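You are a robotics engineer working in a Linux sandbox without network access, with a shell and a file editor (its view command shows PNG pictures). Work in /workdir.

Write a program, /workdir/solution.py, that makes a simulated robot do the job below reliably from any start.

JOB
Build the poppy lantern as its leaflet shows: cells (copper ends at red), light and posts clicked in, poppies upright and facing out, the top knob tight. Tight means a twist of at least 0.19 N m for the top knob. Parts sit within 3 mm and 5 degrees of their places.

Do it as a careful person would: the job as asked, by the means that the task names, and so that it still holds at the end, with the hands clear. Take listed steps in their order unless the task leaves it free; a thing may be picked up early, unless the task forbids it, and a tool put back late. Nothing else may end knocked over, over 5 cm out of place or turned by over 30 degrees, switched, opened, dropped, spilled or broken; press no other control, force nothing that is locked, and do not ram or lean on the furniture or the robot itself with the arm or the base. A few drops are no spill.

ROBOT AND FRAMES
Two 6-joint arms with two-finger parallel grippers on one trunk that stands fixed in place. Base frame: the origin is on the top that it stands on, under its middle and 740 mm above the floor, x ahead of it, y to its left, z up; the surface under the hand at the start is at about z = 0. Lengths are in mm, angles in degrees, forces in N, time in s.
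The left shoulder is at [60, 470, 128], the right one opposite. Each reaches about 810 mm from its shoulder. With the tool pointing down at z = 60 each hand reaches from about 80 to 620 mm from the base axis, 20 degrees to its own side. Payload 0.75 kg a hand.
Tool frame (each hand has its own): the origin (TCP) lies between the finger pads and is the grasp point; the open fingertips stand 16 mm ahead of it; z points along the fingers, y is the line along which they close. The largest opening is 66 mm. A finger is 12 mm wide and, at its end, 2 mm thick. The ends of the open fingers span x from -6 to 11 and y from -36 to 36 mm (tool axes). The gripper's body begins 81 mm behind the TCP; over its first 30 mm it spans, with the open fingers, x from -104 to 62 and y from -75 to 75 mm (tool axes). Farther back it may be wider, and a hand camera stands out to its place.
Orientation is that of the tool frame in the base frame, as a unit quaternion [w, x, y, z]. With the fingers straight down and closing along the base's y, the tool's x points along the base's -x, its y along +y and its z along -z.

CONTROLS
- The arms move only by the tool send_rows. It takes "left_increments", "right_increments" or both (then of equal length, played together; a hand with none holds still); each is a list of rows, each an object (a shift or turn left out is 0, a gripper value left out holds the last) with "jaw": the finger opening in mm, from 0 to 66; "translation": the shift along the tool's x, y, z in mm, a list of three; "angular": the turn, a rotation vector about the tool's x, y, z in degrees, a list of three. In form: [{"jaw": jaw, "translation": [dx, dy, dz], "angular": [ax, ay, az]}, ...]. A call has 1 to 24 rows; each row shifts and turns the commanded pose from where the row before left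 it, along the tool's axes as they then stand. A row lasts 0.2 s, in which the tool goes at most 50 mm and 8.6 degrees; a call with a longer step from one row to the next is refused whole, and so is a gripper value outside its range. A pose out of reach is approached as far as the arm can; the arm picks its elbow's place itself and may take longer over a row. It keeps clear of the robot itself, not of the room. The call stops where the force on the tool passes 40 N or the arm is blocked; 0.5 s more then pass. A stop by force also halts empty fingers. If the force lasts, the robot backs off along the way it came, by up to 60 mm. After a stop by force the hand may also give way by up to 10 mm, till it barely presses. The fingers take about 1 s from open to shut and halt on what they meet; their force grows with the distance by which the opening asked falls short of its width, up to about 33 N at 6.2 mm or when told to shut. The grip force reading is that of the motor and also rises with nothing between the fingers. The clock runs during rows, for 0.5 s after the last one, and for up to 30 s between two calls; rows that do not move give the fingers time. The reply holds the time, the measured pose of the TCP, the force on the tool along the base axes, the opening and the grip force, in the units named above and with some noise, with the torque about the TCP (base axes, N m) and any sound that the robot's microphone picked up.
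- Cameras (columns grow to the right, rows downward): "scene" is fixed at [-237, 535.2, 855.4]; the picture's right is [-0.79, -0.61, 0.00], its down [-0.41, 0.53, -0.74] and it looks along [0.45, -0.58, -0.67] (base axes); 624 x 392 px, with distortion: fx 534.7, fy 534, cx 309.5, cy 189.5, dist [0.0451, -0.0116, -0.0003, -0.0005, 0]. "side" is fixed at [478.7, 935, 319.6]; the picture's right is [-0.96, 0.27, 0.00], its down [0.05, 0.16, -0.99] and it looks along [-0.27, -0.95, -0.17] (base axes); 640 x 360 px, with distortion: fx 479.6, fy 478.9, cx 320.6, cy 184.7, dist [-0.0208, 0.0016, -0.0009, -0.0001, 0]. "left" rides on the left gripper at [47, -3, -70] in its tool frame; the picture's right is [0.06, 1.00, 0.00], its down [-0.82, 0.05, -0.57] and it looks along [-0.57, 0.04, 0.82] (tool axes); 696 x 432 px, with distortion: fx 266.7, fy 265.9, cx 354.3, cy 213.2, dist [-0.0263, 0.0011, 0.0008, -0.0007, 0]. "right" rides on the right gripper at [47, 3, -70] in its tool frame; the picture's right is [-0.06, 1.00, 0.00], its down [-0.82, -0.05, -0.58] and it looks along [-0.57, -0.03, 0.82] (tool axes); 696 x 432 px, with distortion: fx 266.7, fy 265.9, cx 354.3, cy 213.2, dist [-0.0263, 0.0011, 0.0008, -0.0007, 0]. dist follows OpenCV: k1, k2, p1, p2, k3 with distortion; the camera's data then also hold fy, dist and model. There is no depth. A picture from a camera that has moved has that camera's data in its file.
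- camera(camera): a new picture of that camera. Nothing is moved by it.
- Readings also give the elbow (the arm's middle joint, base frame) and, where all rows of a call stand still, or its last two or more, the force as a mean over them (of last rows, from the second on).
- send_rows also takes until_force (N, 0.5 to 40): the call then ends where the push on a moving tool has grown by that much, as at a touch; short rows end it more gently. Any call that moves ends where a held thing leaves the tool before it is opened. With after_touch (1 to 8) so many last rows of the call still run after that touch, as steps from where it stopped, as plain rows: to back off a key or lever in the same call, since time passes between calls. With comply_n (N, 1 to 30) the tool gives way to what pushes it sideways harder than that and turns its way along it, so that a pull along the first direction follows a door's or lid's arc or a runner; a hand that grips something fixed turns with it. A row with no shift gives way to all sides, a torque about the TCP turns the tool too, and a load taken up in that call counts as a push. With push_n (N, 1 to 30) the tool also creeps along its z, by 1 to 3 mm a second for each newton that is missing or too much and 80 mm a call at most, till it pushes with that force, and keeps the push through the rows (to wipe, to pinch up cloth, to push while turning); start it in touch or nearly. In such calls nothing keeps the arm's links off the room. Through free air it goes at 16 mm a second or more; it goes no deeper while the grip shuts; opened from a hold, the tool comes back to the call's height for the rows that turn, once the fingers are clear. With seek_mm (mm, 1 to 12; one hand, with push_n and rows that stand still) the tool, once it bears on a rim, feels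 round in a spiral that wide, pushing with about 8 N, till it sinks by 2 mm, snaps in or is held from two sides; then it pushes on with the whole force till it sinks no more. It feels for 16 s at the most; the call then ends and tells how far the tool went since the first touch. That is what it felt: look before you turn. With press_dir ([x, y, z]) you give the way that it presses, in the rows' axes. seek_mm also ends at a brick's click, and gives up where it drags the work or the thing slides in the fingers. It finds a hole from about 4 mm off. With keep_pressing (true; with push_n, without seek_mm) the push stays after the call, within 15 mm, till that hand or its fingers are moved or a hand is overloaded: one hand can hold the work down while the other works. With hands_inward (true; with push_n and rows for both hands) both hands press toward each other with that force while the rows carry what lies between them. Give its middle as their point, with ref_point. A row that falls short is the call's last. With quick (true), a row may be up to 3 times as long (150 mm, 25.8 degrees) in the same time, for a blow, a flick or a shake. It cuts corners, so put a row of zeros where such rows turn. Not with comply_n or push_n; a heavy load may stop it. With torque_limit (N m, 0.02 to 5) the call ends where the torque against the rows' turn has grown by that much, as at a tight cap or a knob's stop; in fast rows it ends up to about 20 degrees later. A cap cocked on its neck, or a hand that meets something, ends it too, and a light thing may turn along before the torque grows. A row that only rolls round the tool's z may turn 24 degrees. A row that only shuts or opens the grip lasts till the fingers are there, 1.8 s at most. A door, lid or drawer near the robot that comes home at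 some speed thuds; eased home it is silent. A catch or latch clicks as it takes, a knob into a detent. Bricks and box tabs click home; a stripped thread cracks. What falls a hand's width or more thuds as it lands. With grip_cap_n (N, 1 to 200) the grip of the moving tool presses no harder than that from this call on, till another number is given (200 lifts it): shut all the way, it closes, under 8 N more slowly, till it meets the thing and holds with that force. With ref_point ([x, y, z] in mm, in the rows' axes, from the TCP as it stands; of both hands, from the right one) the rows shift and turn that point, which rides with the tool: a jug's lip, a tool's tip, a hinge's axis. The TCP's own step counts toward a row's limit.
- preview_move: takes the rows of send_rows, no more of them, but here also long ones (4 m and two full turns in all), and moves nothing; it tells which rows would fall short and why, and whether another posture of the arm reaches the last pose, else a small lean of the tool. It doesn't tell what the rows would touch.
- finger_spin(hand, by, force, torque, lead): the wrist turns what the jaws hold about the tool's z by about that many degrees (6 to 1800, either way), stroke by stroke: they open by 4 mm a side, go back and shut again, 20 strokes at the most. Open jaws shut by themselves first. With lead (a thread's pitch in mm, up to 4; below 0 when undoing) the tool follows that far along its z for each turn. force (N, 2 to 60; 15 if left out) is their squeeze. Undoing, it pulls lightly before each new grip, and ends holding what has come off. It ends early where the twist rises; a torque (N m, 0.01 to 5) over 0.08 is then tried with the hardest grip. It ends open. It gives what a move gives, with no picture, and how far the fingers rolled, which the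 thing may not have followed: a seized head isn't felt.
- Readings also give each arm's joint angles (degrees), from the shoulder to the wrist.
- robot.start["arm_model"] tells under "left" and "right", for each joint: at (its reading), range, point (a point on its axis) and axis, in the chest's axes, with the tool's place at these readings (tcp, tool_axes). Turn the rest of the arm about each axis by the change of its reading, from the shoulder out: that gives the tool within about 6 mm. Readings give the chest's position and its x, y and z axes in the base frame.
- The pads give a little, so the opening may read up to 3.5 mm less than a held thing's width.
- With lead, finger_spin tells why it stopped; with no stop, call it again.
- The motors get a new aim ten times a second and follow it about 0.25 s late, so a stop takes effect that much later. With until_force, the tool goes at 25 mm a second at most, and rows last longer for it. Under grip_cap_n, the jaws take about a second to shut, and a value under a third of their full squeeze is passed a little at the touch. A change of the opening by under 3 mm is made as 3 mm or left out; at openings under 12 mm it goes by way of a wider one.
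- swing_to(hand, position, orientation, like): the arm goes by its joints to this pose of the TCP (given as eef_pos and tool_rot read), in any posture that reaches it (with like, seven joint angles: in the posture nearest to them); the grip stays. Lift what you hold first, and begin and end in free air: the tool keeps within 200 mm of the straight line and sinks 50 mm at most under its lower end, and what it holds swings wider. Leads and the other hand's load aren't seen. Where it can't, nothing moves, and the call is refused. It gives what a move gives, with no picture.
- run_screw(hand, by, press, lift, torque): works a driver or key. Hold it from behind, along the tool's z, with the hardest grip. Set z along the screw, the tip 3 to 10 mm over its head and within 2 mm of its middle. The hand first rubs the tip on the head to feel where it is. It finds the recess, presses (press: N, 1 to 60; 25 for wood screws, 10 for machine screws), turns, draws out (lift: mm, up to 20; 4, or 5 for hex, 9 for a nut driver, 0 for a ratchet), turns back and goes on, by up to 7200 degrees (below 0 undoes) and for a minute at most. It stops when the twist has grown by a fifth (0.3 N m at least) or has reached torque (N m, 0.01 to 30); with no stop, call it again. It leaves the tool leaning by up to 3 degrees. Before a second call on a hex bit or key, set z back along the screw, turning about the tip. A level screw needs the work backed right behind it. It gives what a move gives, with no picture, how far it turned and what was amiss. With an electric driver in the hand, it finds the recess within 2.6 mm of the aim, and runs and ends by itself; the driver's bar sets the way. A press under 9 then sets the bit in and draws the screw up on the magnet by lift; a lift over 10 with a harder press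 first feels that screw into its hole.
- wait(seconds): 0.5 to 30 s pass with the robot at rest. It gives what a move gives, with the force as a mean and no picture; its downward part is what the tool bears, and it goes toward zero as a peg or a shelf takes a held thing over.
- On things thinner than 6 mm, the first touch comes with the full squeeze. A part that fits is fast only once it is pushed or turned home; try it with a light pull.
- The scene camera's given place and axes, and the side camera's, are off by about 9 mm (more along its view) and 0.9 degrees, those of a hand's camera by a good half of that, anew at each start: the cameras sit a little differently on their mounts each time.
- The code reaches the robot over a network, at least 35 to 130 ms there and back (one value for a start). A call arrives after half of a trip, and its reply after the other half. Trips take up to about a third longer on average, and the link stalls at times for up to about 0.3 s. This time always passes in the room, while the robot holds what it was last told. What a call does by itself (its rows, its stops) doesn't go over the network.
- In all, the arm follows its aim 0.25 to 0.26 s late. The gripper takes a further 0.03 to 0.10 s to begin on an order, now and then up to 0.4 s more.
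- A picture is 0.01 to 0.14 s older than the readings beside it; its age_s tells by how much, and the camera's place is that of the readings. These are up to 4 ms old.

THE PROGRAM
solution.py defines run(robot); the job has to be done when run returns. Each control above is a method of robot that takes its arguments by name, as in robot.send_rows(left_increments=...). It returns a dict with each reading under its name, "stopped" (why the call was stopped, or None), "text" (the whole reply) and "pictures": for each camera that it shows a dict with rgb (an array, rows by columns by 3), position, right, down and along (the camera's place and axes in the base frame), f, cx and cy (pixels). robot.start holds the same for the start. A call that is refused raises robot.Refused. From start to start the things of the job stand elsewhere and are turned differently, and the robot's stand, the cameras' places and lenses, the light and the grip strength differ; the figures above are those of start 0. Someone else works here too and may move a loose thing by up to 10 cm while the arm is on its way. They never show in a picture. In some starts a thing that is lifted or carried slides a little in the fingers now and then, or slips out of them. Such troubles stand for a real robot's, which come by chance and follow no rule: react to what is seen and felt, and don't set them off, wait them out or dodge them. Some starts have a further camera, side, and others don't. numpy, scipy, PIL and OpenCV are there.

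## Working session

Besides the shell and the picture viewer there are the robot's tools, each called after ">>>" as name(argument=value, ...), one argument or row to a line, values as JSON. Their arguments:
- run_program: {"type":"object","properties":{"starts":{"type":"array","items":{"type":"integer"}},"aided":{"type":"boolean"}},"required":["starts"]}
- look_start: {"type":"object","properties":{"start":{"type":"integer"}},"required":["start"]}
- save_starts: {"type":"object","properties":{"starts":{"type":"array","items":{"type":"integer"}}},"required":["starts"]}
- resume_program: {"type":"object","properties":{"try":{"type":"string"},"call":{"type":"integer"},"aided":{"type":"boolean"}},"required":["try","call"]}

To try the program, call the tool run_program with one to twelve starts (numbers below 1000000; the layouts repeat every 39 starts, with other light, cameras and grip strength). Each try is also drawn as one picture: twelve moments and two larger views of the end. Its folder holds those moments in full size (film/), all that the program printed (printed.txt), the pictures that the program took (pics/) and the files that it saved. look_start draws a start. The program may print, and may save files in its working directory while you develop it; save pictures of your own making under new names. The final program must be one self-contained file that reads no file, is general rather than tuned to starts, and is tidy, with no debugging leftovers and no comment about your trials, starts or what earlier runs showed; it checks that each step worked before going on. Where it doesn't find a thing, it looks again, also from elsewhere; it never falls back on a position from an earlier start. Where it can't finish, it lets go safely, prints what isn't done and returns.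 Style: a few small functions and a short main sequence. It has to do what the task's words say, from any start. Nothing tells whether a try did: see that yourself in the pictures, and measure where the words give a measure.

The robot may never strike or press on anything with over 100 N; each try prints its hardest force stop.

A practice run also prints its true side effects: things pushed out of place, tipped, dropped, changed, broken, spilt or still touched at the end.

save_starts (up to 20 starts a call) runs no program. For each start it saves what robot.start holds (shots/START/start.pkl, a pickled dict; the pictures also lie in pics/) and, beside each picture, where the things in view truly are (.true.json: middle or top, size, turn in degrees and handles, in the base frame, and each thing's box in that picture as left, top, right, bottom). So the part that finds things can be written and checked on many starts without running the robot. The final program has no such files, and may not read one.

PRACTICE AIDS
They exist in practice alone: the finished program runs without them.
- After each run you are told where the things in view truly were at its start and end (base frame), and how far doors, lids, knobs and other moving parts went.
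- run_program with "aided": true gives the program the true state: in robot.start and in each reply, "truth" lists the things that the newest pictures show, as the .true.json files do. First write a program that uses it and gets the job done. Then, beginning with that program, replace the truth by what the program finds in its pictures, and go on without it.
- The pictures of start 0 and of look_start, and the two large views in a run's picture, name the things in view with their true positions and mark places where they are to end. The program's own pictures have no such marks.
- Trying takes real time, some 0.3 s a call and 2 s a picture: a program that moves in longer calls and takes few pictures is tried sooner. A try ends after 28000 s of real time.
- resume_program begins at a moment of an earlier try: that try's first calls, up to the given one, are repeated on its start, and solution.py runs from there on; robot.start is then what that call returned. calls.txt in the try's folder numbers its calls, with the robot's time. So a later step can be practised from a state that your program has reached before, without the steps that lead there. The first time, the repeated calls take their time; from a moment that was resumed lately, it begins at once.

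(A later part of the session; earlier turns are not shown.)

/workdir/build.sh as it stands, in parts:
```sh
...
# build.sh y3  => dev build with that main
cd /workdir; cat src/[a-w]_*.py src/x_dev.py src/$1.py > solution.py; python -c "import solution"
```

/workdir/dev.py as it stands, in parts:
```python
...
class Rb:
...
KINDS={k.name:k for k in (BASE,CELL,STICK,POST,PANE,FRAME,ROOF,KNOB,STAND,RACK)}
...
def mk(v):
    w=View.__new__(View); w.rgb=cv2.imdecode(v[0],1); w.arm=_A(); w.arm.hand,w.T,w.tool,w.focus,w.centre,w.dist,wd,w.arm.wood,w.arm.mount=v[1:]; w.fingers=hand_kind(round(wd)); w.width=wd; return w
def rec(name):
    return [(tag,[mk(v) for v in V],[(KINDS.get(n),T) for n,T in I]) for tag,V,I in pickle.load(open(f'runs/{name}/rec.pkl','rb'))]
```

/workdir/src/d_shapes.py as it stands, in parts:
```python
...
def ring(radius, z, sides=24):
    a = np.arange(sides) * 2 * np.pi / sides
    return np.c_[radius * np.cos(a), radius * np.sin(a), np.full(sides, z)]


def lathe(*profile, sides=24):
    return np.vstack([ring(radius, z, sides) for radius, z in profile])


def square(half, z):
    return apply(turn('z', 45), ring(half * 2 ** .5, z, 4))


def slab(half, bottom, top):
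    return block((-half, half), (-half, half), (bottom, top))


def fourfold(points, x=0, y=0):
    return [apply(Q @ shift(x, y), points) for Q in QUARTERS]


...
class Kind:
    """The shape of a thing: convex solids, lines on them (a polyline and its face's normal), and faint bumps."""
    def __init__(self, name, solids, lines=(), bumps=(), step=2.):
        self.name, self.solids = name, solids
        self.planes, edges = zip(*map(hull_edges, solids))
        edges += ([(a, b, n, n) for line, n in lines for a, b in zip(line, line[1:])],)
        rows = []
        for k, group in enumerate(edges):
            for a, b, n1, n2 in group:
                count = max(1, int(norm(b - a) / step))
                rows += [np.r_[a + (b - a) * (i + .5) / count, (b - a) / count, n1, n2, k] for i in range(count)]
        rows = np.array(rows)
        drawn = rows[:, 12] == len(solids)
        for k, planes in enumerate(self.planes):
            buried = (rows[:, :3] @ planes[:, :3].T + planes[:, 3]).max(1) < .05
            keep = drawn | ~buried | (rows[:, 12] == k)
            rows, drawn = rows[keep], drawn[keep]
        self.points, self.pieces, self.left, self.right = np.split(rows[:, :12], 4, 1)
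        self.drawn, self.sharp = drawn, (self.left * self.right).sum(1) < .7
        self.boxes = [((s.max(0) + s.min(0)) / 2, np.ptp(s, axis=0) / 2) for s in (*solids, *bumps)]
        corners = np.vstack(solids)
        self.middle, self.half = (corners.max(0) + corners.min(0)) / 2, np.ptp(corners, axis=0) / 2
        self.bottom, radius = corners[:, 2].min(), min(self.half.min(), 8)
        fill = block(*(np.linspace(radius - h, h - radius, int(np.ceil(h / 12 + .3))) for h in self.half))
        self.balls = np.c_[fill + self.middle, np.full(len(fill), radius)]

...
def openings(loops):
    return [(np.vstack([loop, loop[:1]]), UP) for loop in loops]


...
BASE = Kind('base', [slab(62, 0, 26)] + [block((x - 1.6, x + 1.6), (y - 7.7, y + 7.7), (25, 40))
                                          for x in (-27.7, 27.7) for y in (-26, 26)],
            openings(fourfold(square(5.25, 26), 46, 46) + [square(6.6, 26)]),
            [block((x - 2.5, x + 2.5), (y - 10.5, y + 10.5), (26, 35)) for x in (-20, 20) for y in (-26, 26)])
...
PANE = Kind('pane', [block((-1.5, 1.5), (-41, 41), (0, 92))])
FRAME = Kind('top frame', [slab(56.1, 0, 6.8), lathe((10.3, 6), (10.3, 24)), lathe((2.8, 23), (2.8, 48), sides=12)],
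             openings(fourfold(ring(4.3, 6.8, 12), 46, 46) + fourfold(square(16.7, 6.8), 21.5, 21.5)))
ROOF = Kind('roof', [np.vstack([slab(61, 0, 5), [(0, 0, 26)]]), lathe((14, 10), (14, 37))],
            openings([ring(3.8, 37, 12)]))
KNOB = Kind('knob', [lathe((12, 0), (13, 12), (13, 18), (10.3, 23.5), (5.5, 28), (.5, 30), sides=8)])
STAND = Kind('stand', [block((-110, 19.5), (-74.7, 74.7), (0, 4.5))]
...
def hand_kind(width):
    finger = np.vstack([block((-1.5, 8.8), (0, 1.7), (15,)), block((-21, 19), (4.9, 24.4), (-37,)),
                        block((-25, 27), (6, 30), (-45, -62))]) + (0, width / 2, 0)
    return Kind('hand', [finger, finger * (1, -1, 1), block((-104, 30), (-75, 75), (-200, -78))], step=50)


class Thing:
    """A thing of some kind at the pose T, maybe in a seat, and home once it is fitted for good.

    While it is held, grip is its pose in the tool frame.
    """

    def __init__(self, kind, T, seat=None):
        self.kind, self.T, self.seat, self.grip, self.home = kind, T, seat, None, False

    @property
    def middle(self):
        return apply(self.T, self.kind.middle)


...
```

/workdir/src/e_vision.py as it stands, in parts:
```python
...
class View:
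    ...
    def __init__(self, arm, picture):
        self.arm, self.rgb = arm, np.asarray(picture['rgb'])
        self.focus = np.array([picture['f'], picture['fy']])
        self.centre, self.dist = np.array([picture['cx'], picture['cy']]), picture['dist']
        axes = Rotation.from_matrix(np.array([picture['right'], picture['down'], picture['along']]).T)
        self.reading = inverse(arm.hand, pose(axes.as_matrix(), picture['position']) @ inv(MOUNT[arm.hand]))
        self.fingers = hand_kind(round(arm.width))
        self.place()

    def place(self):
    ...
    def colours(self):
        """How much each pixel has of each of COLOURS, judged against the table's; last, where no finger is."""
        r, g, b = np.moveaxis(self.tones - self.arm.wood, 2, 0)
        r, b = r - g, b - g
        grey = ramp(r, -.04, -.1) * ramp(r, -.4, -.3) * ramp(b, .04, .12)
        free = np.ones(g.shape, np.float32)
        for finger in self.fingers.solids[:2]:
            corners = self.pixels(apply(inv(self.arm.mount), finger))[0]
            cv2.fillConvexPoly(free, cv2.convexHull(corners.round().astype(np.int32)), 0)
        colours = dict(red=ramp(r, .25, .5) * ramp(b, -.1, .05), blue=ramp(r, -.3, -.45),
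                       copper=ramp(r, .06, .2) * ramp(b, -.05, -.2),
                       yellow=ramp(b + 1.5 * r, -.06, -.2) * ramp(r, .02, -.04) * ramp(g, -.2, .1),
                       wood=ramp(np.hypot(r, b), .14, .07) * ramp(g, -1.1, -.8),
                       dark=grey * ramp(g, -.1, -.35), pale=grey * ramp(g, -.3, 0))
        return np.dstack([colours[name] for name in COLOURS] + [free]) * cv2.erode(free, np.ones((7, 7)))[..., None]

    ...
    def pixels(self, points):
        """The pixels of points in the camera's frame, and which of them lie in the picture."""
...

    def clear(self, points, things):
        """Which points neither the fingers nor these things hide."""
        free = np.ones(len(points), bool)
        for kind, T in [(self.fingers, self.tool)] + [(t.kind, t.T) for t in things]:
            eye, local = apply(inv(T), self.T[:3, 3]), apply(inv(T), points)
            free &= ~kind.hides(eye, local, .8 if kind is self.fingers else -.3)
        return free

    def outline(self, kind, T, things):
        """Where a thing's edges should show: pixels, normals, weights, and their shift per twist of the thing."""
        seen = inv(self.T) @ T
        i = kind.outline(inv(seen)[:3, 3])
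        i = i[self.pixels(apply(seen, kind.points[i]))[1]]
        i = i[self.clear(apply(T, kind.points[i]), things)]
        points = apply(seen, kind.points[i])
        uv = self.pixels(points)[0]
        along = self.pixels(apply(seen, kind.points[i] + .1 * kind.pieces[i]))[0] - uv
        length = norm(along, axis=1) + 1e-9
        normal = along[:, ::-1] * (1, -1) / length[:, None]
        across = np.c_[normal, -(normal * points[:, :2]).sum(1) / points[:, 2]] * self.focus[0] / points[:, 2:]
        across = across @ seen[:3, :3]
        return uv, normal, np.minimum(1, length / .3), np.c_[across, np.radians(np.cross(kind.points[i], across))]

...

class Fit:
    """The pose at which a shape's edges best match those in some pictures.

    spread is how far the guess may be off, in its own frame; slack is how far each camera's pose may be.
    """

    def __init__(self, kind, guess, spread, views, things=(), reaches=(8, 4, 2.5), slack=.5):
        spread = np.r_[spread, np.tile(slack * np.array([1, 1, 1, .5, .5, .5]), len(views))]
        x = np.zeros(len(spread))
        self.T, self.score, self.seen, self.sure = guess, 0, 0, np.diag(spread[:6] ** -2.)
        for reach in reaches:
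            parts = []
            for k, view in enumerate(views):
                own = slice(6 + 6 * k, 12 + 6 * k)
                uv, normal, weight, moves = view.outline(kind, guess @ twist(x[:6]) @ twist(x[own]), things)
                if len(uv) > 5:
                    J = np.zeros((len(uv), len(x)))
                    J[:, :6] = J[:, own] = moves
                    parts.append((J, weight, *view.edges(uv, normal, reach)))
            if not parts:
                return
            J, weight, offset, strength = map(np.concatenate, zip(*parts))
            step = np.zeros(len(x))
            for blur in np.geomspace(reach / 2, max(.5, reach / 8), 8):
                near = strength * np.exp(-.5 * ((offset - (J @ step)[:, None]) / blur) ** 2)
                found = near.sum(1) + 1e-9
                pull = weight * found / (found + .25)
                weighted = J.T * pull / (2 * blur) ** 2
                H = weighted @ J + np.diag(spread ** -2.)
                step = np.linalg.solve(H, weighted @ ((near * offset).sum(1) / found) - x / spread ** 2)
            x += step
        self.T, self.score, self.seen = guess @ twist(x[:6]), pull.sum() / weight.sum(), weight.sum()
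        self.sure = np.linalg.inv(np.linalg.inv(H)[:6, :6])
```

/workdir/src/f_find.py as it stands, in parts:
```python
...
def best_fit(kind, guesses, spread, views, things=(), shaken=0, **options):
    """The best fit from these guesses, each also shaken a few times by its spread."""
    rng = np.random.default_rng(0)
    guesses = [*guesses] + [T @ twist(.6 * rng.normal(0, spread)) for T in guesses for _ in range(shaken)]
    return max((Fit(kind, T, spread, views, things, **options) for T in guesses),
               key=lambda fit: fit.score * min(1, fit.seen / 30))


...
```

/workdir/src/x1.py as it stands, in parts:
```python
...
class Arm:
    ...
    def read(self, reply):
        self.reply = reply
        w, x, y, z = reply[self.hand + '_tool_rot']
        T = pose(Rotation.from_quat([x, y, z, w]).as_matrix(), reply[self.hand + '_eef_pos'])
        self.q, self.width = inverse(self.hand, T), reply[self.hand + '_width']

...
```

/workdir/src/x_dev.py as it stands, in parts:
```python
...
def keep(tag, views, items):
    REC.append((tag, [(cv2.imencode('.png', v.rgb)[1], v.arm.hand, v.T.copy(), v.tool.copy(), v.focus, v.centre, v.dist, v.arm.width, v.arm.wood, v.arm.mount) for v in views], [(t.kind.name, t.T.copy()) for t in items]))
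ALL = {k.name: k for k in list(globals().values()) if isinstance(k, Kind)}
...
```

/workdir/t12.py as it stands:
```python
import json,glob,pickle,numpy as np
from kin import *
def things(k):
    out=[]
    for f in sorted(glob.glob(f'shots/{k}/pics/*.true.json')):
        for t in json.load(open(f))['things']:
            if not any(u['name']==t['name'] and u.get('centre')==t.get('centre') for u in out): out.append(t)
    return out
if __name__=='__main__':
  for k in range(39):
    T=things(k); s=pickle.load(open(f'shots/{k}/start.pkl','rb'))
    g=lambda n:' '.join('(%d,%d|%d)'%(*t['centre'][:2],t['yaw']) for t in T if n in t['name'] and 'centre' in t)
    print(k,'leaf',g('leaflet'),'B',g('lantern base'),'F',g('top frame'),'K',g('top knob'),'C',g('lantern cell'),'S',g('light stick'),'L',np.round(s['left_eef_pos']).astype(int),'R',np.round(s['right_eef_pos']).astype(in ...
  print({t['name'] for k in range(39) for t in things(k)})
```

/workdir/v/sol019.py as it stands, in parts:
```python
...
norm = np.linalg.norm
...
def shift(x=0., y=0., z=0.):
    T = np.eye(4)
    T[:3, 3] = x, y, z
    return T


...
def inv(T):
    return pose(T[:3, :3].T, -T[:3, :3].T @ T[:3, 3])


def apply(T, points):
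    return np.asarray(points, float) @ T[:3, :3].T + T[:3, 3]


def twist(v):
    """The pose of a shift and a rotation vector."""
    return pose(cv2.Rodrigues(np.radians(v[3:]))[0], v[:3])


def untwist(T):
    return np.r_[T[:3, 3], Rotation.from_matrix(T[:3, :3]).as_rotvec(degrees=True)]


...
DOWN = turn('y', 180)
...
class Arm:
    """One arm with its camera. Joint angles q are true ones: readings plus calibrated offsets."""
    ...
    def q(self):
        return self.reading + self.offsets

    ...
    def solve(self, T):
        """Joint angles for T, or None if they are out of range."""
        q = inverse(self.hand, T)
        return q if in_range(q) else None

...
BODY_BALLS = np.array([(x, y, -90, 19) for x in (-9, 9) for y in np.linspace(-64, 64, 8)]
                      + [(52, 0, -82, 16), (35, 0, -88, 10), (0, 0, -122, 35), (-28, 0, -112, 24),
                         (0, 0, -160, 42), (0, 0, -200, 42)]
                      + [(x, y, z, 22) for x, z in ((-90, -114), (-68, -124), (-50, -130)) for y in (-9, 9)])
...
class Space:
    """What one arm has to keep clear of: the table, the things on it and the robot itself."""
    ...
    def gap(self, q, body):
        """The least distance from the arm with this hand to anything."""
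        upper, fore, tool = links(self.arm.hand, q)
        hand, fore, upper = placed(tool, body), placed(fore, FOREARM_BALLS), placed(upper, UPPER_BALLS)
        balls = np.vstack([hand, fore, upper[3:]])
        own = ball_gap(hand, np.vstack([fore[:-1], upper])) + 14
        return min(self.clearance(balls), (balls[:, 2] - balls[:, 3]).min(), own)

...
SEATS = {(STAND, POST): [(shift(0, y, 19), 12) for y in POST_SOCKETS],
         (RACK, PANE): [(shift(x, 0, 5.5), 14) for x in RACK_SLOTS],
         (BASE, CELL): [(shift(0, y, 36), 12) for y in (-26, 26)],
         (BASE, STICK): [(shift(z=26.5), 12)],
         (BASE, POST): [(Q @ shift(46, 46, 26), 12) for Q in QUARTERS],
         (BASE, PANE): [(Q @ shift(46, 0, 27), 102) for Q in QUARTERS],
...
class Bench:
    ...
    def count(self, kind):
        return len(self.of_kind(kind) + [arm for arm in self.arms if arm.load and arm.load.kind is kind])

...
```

View /workdir/v/a.png

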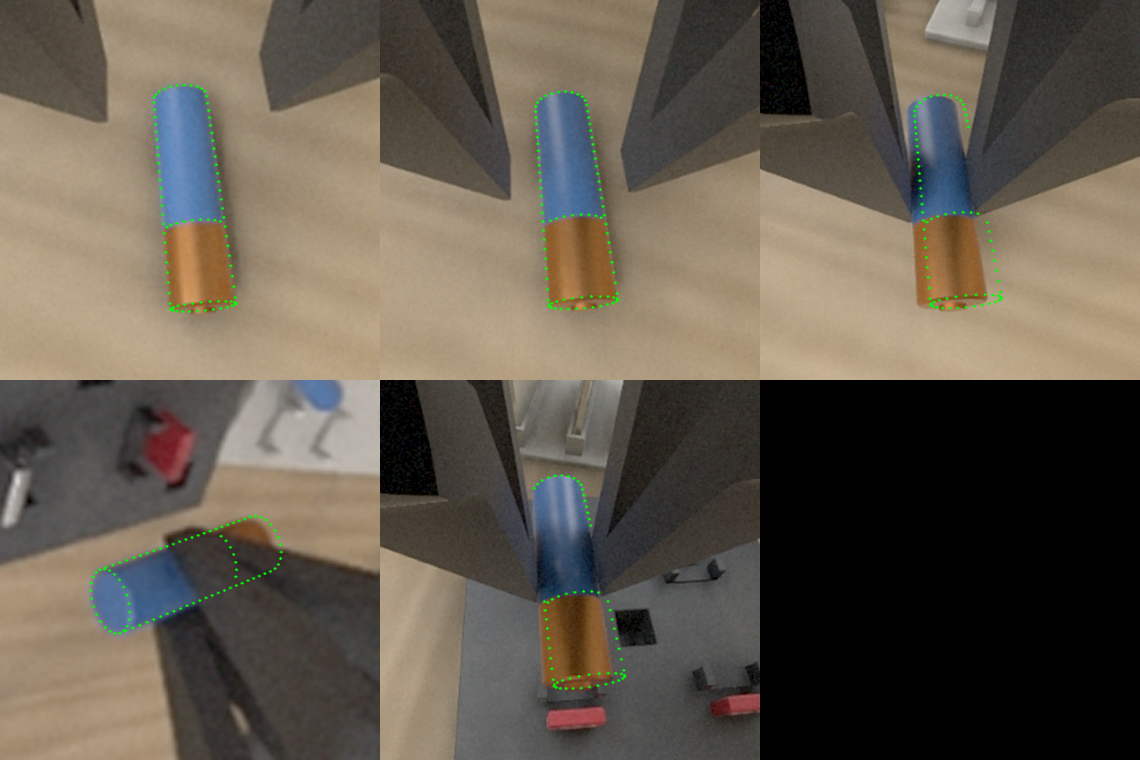

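```bash
cd /workdir && cp -r src src_bak019 && python - <<'P'
import re
def sub(f,a,b,n=1):
    s=open(f).read(); assert s.count(a)>=1,(f,a); open(f,'w').write(s.replace(a,b) if n==0 else s.replace(a,b,n))
f='src/d_shapes.py'
sub(f,"self.name, self.solids = name, solids","self.name, self.solids, self.lines = name, solids, lines")
sub(f,'''FRAME = Kind('top frame', [slab(56.1, 0, 6.8), lathe((10.3, 6), (10.3, 24)), lathe((2.8, 23), (2.8, 48), sides=12)],
             openings(fourfold(ring(4.3, 6.8, 12), 46, 46) + fourfold(square(16.7, 6.8), 21.5, 21.5)))
ROOF = Kind('roof', [np.vstack([slab(61, 0, 5), [(0, 0, 26)]]), lathe((14, 10), (14, 37))],
            openings([ring(3.8, 37, 12)]))
KNOB = Kind('knob', [lathe((12, 0), (13, 12), (13, 18), (10.3, 23.5), (5.5, 28), (.5, 30), sides=8)])''',
'''FRAME = Kind('top frame', [slab(56.1, 0, 8), lathe((10, 6), (10, 24.3)), lathe((2.8, 23), (2.8, 47.5), sides=12)],
             openings(fourfold(ring(4.3, 8, 12), 46, 46) + fourfold(square(16.7, 8), 21.5, 21.5)))
ROOF = Kind('roof', [np.vstack([slab(61, 0, 6.6), [(0, 0, 27.3)]]), lathe((14, 10), (14, 35.6))],
            openings([ring(3.7, 35.6, 12)]))
KNOB = Kind('knob', [lathe((12, 0), (13, 14.8), (13, 19), (10.3, 22.5), (4.9, 28), (.5, 30.3), sides=8)])''')
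sub(f,'''class Thing:
    """A thing of some kind''','''def assembly(parts):
    """One shape made of these (kind, pose) pairs."""
    return Kind('assembly', [apply(T, solid) for kind, T in parts for solid in kind.solids],
                [(apply(T, line), T[:3, :3] @ normal) for kind, T in parts for line, normal in kind.lines], step=3)


class Thing:
    """A thing of some kind''')
sub(f,'''        self.kind, self.T, self.seat, self.grip, self.home = kind, T, seat, None, False''',
'''        self.kind, self.T, self.seat, self.grip, self.home = kind, T, seat, None, False''')

f='src/e_vision.py'
sub(f,'''        self.fingers = hand_kind(round(arm.width))
''','''        self.fingers = hand_kind(round(arm.width))
        self.load = [(arm.load.kind, arm.load.grip)] if arm.load else []
''')
sub(f,'''judged against the table's; last, where no finger is."""''','''judged against the table's; last, where the sight is free."""''')
sub(f,'''        for finger in self.fingers.solids[:2]:
            corners = self.pixels(apply(inv(self.arm.mount), finger))[0]
''','''        for solid in self.fingers.solids[:2] + [apply(grip, s) for kind, grip in self.load for s in kind.solids]:
            corners = self.pixels(apply(inv(self.arm.mount), solid))[0]
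''')
sub(f,'''    def clear(self, points, things):
        """Which points neither the fingers nor these things hide."""
        free = np.ones(len(points), bool)
        for kind, T in [(self.fingers, self.tool)] + [(t.kind, t.T) for t in things]:
''','''    def clear(self, points, things, sought=None):
        """Which points neither these things hide, nor the hand, nor a load other than the sought kind."""
        free = np.ones(len(points), bool)
        load = [(kind, self.tool @ grip) for kind, grip in self.load if kind is not sought]
        for kind, T in [(self.fingers, self.tool)] + load + [(t.kind, t.T) for t in things]:
''')
sub(f,"i = i[self.clear(apply(T, kind.points[i]), things)]","i = i[self.clear(apply(T, kind.points[i]), things, kind)]")
sub(f,'''class Fit:
    """The pose at which a shape's edges best match those in some pictures.

    spread is how far the guess may be off, in its own frame; slack is how far each camera's pose may be.
    """

    def __init__(self, kind, guess, spread, views, things=(), reaches=(8, 4, 2.5), slack=.5):
        spread = np.r_[spread, np.tile(slack * np.array([1, 1, 1, .5, .5, .5]), len(views))]
        x = np.zeros(len(spread))
        self.T, self.score, self.seen, self.sure = guess, 0, 0, np.diag(spread[:6] ** -2.)
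''','''def motions(spread):
    """A spread, given for the six parts of a twist or as a list of twists, as such a list."""
    return np.diag(spread) if np.ndim(spread) == 1 else spread


class Fit:
    """The pose at which a shape's edges best match those in some pictures.

    spread is how far the guess may be off, in its own frame; slack is how far each camera's pose may be.
    """

    def __init__(self, kind, guess, spread, views, things=(), reaches=(8, 4, 2.5), slack=.5):
        prior = np.diag(np.tile(slack * np.array([1, 1, 1, .5, .5, .5]), 1 + len(views)) ** -2.)
        prior[:6, :6] = np.linalg.inv(motions(spread).T @ motions(spread))
        x = np.zeros(len(prior))
        self.T, self.score, self.seen, self.sure = guess, 0, 0, prior[:6, :6]
''')
sub(f,'''H = weighted @ J + np.diag(spread ** -2.)''','''H = weighted @ J + prior''')
sub(f,'''- x / spread ** 2)''','''- prior @ x)''')
f='src/f_find.py'
sub(f,'''    rng = np.random.default_rng(0)
    guesses = [*guesses] + [T @ twist(.6 * rng.normal(0, spread)) for T in guesses for _ in range(shaken)]''',
'''    rng, ways = np.random.default_rng(0), motions(spread)
    guesses = [*guesses] + [T @ twist(rng.normal(0, .6, len(ways)) @ ways) for T in guesses for _ in range(shaken)]''')
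sub('dev.py',"w.width=wd; return w","w.width=wd; w.load=v[10] and [(KINDS[n],g) for n,g in v[10]] if len(v)>10 else []; return w")
sub('dev.py',"w.arm.mount=v[1:];","w.arm.mount=v[1:10];")
sub('src/x_dev.py',"v.arm.wood, v.arm.mount) for v in views]","v.arm.wood, v.arm.mount, [(k.name, g) for k, g in v.load]) for v in views]")
P
cat > t39.py <<'P'
# seat heights of the fitted parts, relative to the base, from 'placed' records
from dev import *
for run in sys.argv[1:]:
    print(run)
    R=rec(run); parts=[]
    for tag,V,I in R:
        if tag!='placed': continue
        K,T=I[0]; B=I[1][1]
        if norm((inv(B)@T)[:2,3])>70: continue
        blk=[Thing(k,B@P) for k,P in parts]
        seat=min((P for P,_ in SEATS[BASE,K]),key=lambda P:norm((B@P)[:3,3]-T[:3,3]))
        out=[]
        for v in V:
            fb=Fit(BASE,B,(1.5,1.5,1.5,.4,.4,.5),[v],blk+[Thing(K,B@seat)],(5,3,2.5),.01)
            if fb.score<.55 or fb.seen<60: continue
            f=Fit(K,fb.T@seat,(1,1,1.5,.5,.5,1),[v],blk+[Thing(BASE,fb.T)],(5,3,2.5),.01)
            out.append(f'{v.arm.hand[0]} {f.score:.2f} {untwist(inv(fb.T@seat)@f.T).round(1)}')
        print('  ',K.name,*out); parts.append((K,seat))
P
OMP_NUM_THREADS=1 python t39.py 019_start3 019_start4 019_start6 | grep -v cell | sed 's/  */ /g'
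```

```text
019_start3
 light stick l 0.71 [ 0.1 0.1 -0. -0.2 0.1 0. ] r 0.65 [ 0. -0.2 0.2 0. 0.3 -0. ]
 post l 0.77 [ 0.1 0.1 0. 0.2 -0.1 -0.1] r 0.65 [-0.3 -0.1 0.5 0.2 -0.2 -0.1]
 post l 0.77 [-0.3 0.1 -0.4 -0.1 -0.2 0.2] r 0.67 [-0.2 -0.4 0.3 0.1 -0.3 0.2]
 post l 0.78 [ 0.3 0.1 -0.3 -0. 0.2 0.3] r 0.63 [-0.1 -0.1 -0.2 0.2 0.2 0.5]
 post l 0.77 [ 0.2 0.4 -0.5 -0.1 0. 0.2] r 0.68 [-0.5 -0. 0.6 0.2 -0.2 0.1]
 pane l 0.79 [ 0.9 0. 0.7 -0.1 -0.1 0.1] r 0.66 [ 0.6 0. 0.3 0. -0.2 0.1]
 pane l 0.78 [-0. 0. -0.1 -0. 0.2 -0.1] r 0.66 [ 0.8 -0.5 0.7 0.1 -0.2 -0. ]
 pane l 0.76 [ 0.2 -0.1 -0.1 0.2 -0.2 -0.2] r 0.73 [-0.5 0.2 0.6 -0.1 -0. -0.3]
 pane l 0.78 [-0.8 0. 0.3 -0. 0. -0. ] r 0.74 [-0.4 0.2 1. -0.1 0.2 -0.2]
 top frame l 0.72 [-0. 0.1 -1.1 -0.2 -0.2 0. ]
 roof l 0.68 [ 1.3 -0.6 -1.7 -0.4 -0.5 0.2]
 knob l 0.65 [ 0.3 0.4 -0.1 -0.1 0.1 -0.1]
019_start4
 light stick l 0.70 [-0.1 0.3 0.1 0.1 0.2 0.4]
 post l 0.75 [ 0.2 -0. -0. 0.2 -0.1 -0.2] r 0.67 [-0.1 -0. -0.2 0.3 -0.2 -0.4]
 post l 0.75 [ 0.4 0.3 -0.2 -0.6 0.3 -0.2] r 0.65 [ 0.1 0.4 1.1 0.2 -0.3 0.3]
 post l 0.77 [-0.3 0.1 -0.6 -0.2 -0.1 -0.1] r 0.67 [-0. -0.3 0.6 0.4 -0.3 -0.3]
 post l 0.75 [ 0.4 -0.2 0.2 -0.1 0.4 -0.3] r 0.70 [-0.2 0.1 0.4 0.3 -0.3 -0.2]
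 pane l 0.78 [ 0.8 -0. 0.6 -0.1 -0.1 0. ] r 0.75 [ 0.3 0. 0.9 0. -0. -0.4]
 pane l 0.78 [-0.2 0.3 0.5 -0.1 0.1 0. ] r 0.69 [ 0.1 -0.1 0.4 0.1 -0.2 -0.1]
 pane l 0.77 [ 0.1 -0.1 0.5 0.1 0.1 -0.1] r 0.76 [-0.6 -0.1 0.3 0.1 0.1 -0.1]
 pane l 0.78 [-0.5 -0.3 0. 0.3 0.4 0. ] r 0.76 [-0.4 0.1 0.4 0.1 0.2 -0.2]
 top frame l 0.63 [ 0.3 0. -0.6 0.2 0.4 -0.1]
 roof l 0.69 [-0.1 -0.5 -1.4 0.5 0.9 -0.1]
 knob l 0.25 [-0.1 -0.2 0.1 -0. 0. 0. ]
019_start6
 light stick l 0.69 [-0.3 0.3 0.2 -0.3 -0.1 -0. ] r 0.67 [-0.1 0.1 -0.6 -0.7 0. -0. ]
 post l 0.76 [ 0.4 0.2 0.3 0.2 -0.1 -0.1] r 0.72 [-0.1 0. -0.1 -0. -0.2 -0.3]
 post l 0.75 [-0.3 -0.1 -0.1 0.1 0. 0.2] r 0.70 [ 0.1 -0.2 0.6 0.2 -0.1 -0.4]
 post l 0.72 [ 0.1 0. -0.7 -0. 0. 0. ] r 0.67 [-0.3 -0. 0.1 -0.1 -0.4 -0.8]
 post l 0.76 [-0. 0.2 0.2 -0.3 -0.2 0.6] r 0.70 [-0.3 -0.2 1. 0.6 -0.4 0.7]
 pane r 0.77 [ 0.3 0.1 -0. 0. -0.2 -0.5] l 0.74 [-0.2 0.4 0.4 -0.1 -0.3 -0.4]
 pane r 0.78 [ 0.1 -0.1 0.2 -0.2 -0. 0.6] l 0.68 [-0.6 0.1 -0.1 0. -0.2 0.2]
 pane r 0.78 [-0.2 -0.1 0.1 0.1 -0. 0.2] l 0.75 [ 0.3 -0.3 0.7 0.1 -0. -0.1]
 pane
 top frame l 0.71 [ 0.1 0.3 -1.2 0. 0. -0.1]
```

```bash
cd /workdir && cat t28.py; cat > t40.py <<'P'
from dev import *
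import json
for k in range(39):
    st=pickle.load(open(f'shots/{k}/start.pkl','rb'))
    L=[t for f in glob.glob(f'shots/{k}/pics/*.true.json') for t in (lambda d:d if isinstance(d,list) else d.get('things',[]))(json.load(open(f)))]
    b=[t for t in L if t['name']=='lantern base']
    if not b: print(k,'none'); continue
    c=b[0]['centre']; out=[]
    for h in('right','left'):
        arm=Arm(Rb(st),h); sp=Space(arm,[]); q=arm.solve(shift(c[0],c[1],168+7.5+15)@DOWN)
        if q is None: out.append('-'); continue
        g=[sp.gap(np.r_[q[:5],a],BODY_BALLS) for a in range(-150,151,15)]
        out.append(f'j5 {q[4]:.0f} min {min(g):.0f} at {-150+15*np.argmin(g)}')
    print(k,c[:2],*out,sep=' | ')
P
python t40.py
```

```text
from dev import *
import sys
ks=list(map(int,sys.argv[1:]))
for k in ks:
    st=pickle.load(open(f'shots/{k}/start.pkl','rb')); B=Bench(Rb(st)); B.things=from_truth({str(i):[t] for i,t in enumerate(true_things(k)) if "centre" in t})+[Thing(WALL,shift(y=-580)),Thing(BEYOND,np.eye(4))]
    xm=max(t.middle[0]+(65 if t.kind in(ROOF,FRAME) else 15) for t in B.things if t.kind in(ROOF,FRAME,KNOB)); 
    B.things.append(Thing(LEAFLET,shift(max(490,xm+5),-80)@turn('y',25)))
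    for t in B.of_kind(PANE):
        if t.T[0,0]>0: t.T=t.T@QUARTERS[2]
    for t in B.of_kind(CELL):
        if t.T[2,3]>8: t.T[2,3]=max(t.T[2,3],14)
    out=[]; t0=time.time()
    for kind in CELL,STICK,POST,PANE,FRAME,ROOF,KNOB:
        loose=B.of_kind(kind); out.append('| '+kind.name.split()[-1])
        for n in range(12):
            if not loose: break
            seats=B.empty_seats(kind,(BASE,)); t=loose[0]
            if kind is PANE: t=min(loose,key=lambda t:norm(t.T[:3,3]-SHOULDER['right']))
            P=Planner(B,t)
            try: arm,G,S0,S1,seat=P.plan(seats)
            except Trouble: out.append('XXX'); loose.remove(t); B.things.remove(t); B.things.append(Thing(kind,seats[0].T)); continue
            a=t.T@S0@G; b=seat.T@S1@G; L=lambda T:int(round(np.degrees(np.arccos(min(1,-T[2,2])))))
            t.T=seat.T; t.seat=seat; fin=seat in seats
            out.append(f"{arm.hand[0]}{L(a)}/{L(b)}{'' if fin else '>'}({P.total:.0f})")
            if fin: loose.remove(t)
    print(k,' '.join(out),'%.0fs'%(time.time()-t0),flush=True)
0 | [229.0, -102.0] | j5 85 min 35 at -150 | -
1 | [248.0, -205.0] | j5 82 min 35 at -150 | -
2 | [299.0, -68.0] | j5 91 min 35 at -150 | -
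3 | [190.0, -141.0] | j5 83 min 35 at -150 | -
4 | [265.0, -119.0] | j5 85 min 35 at -150 | -
5 | [157.0, -31.0] | j5 89 min 35 at -150 | j5 98 min 34 at -150
6 | [165.0, -10.0] | j5 92 min 35 at -150 | j5 95 min 35 at -150
7 | [290.0, -79.0] | j5 90 min 35 at -150 | -
8 | [124.0, -138.0] | j5 82 min 35 at -150 | -
9 | [234.0, -90.0] | j5 86 min 35 at -150 | -
10 | [237.0, -47.0] | j5 90 min 35 at -150 | -
11 | [224.0, -31.0] | j5 91 min 35 at -150 | j5 103 min 28 at -150
12 | [251.0, -75.0] | j5 88 min 35 at -150 | -
13 | [156.0, -38.0] | j5 88 min 35 at -150 | j5 100 min 32 at 150
14 | [286.0, -108.0] | j5 87 min 35 at -150 | -
15 | [279.0, -141.0] | j5 85 min 35 at -150 | -
16 | [222.0, -64.0] | j5 88 min 35 at -150 | -
17 | [186.0, -28.0] | j5 90 min 35 at -150 | j5 99 min 33 at 150
18 | [250.0, -97.0] | j5 86 min 35 at -150 | -
19 | [271.0, -31.0] | j5 94 min 35 at -150 | -
20 | [259.0, -164.0] | j5 83 min 35 at -150 | -
21 | [273.0, -133.0] | j5 85 min 35 at -150 | -
22 | [262.0, -126.0] | j5 85 min 35 at -150 | -
23 | [308.0, -170.0] | j5 84 min 35 at -150 | -
24 | [292.0, -25.0] | j5 97 min 35 at -150 | -
25 | [185.0, -42.0] | j5 89 min 35 at -150 | j5 103 min 28 at 150
26 | [252.0, -85.0] | j5 87 min 35 at -150 | -
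27 | [298.0, -69.0] | j5 91 min 35 at -150 | -
28 | [179.0, -71.0] | j5 86 min 35 at -150 | -
29 | [301.0, -76.0] | j5 91 min 35 at -150 | -
30 | [284.0, -83.0] | j5 89 min 35 at -150 | -
31 | [261.0, -60.0] | j5 90 min 35 at -150 | -
32 | [255.0, -83.0] | j5 88 min 35 at -150 | -
33 | [285.0, -114.0] | j5 87 min 35 at -150 | -
34 | [176.0, -49.0] | j5 88 min 35 at -150 | j5 104 min 25 at -150
35 | [195.0, -83.0] | j5 86 min 35 at -150 | -
36 | [283.0, -99.0] | j5 88 min 35 at -150 | -
37 | [187.0, -80.0] | j5 86 min 35 at -150 | -
38 | [201.0, -197.0] | j5 82 min 35 at -150 | -
```

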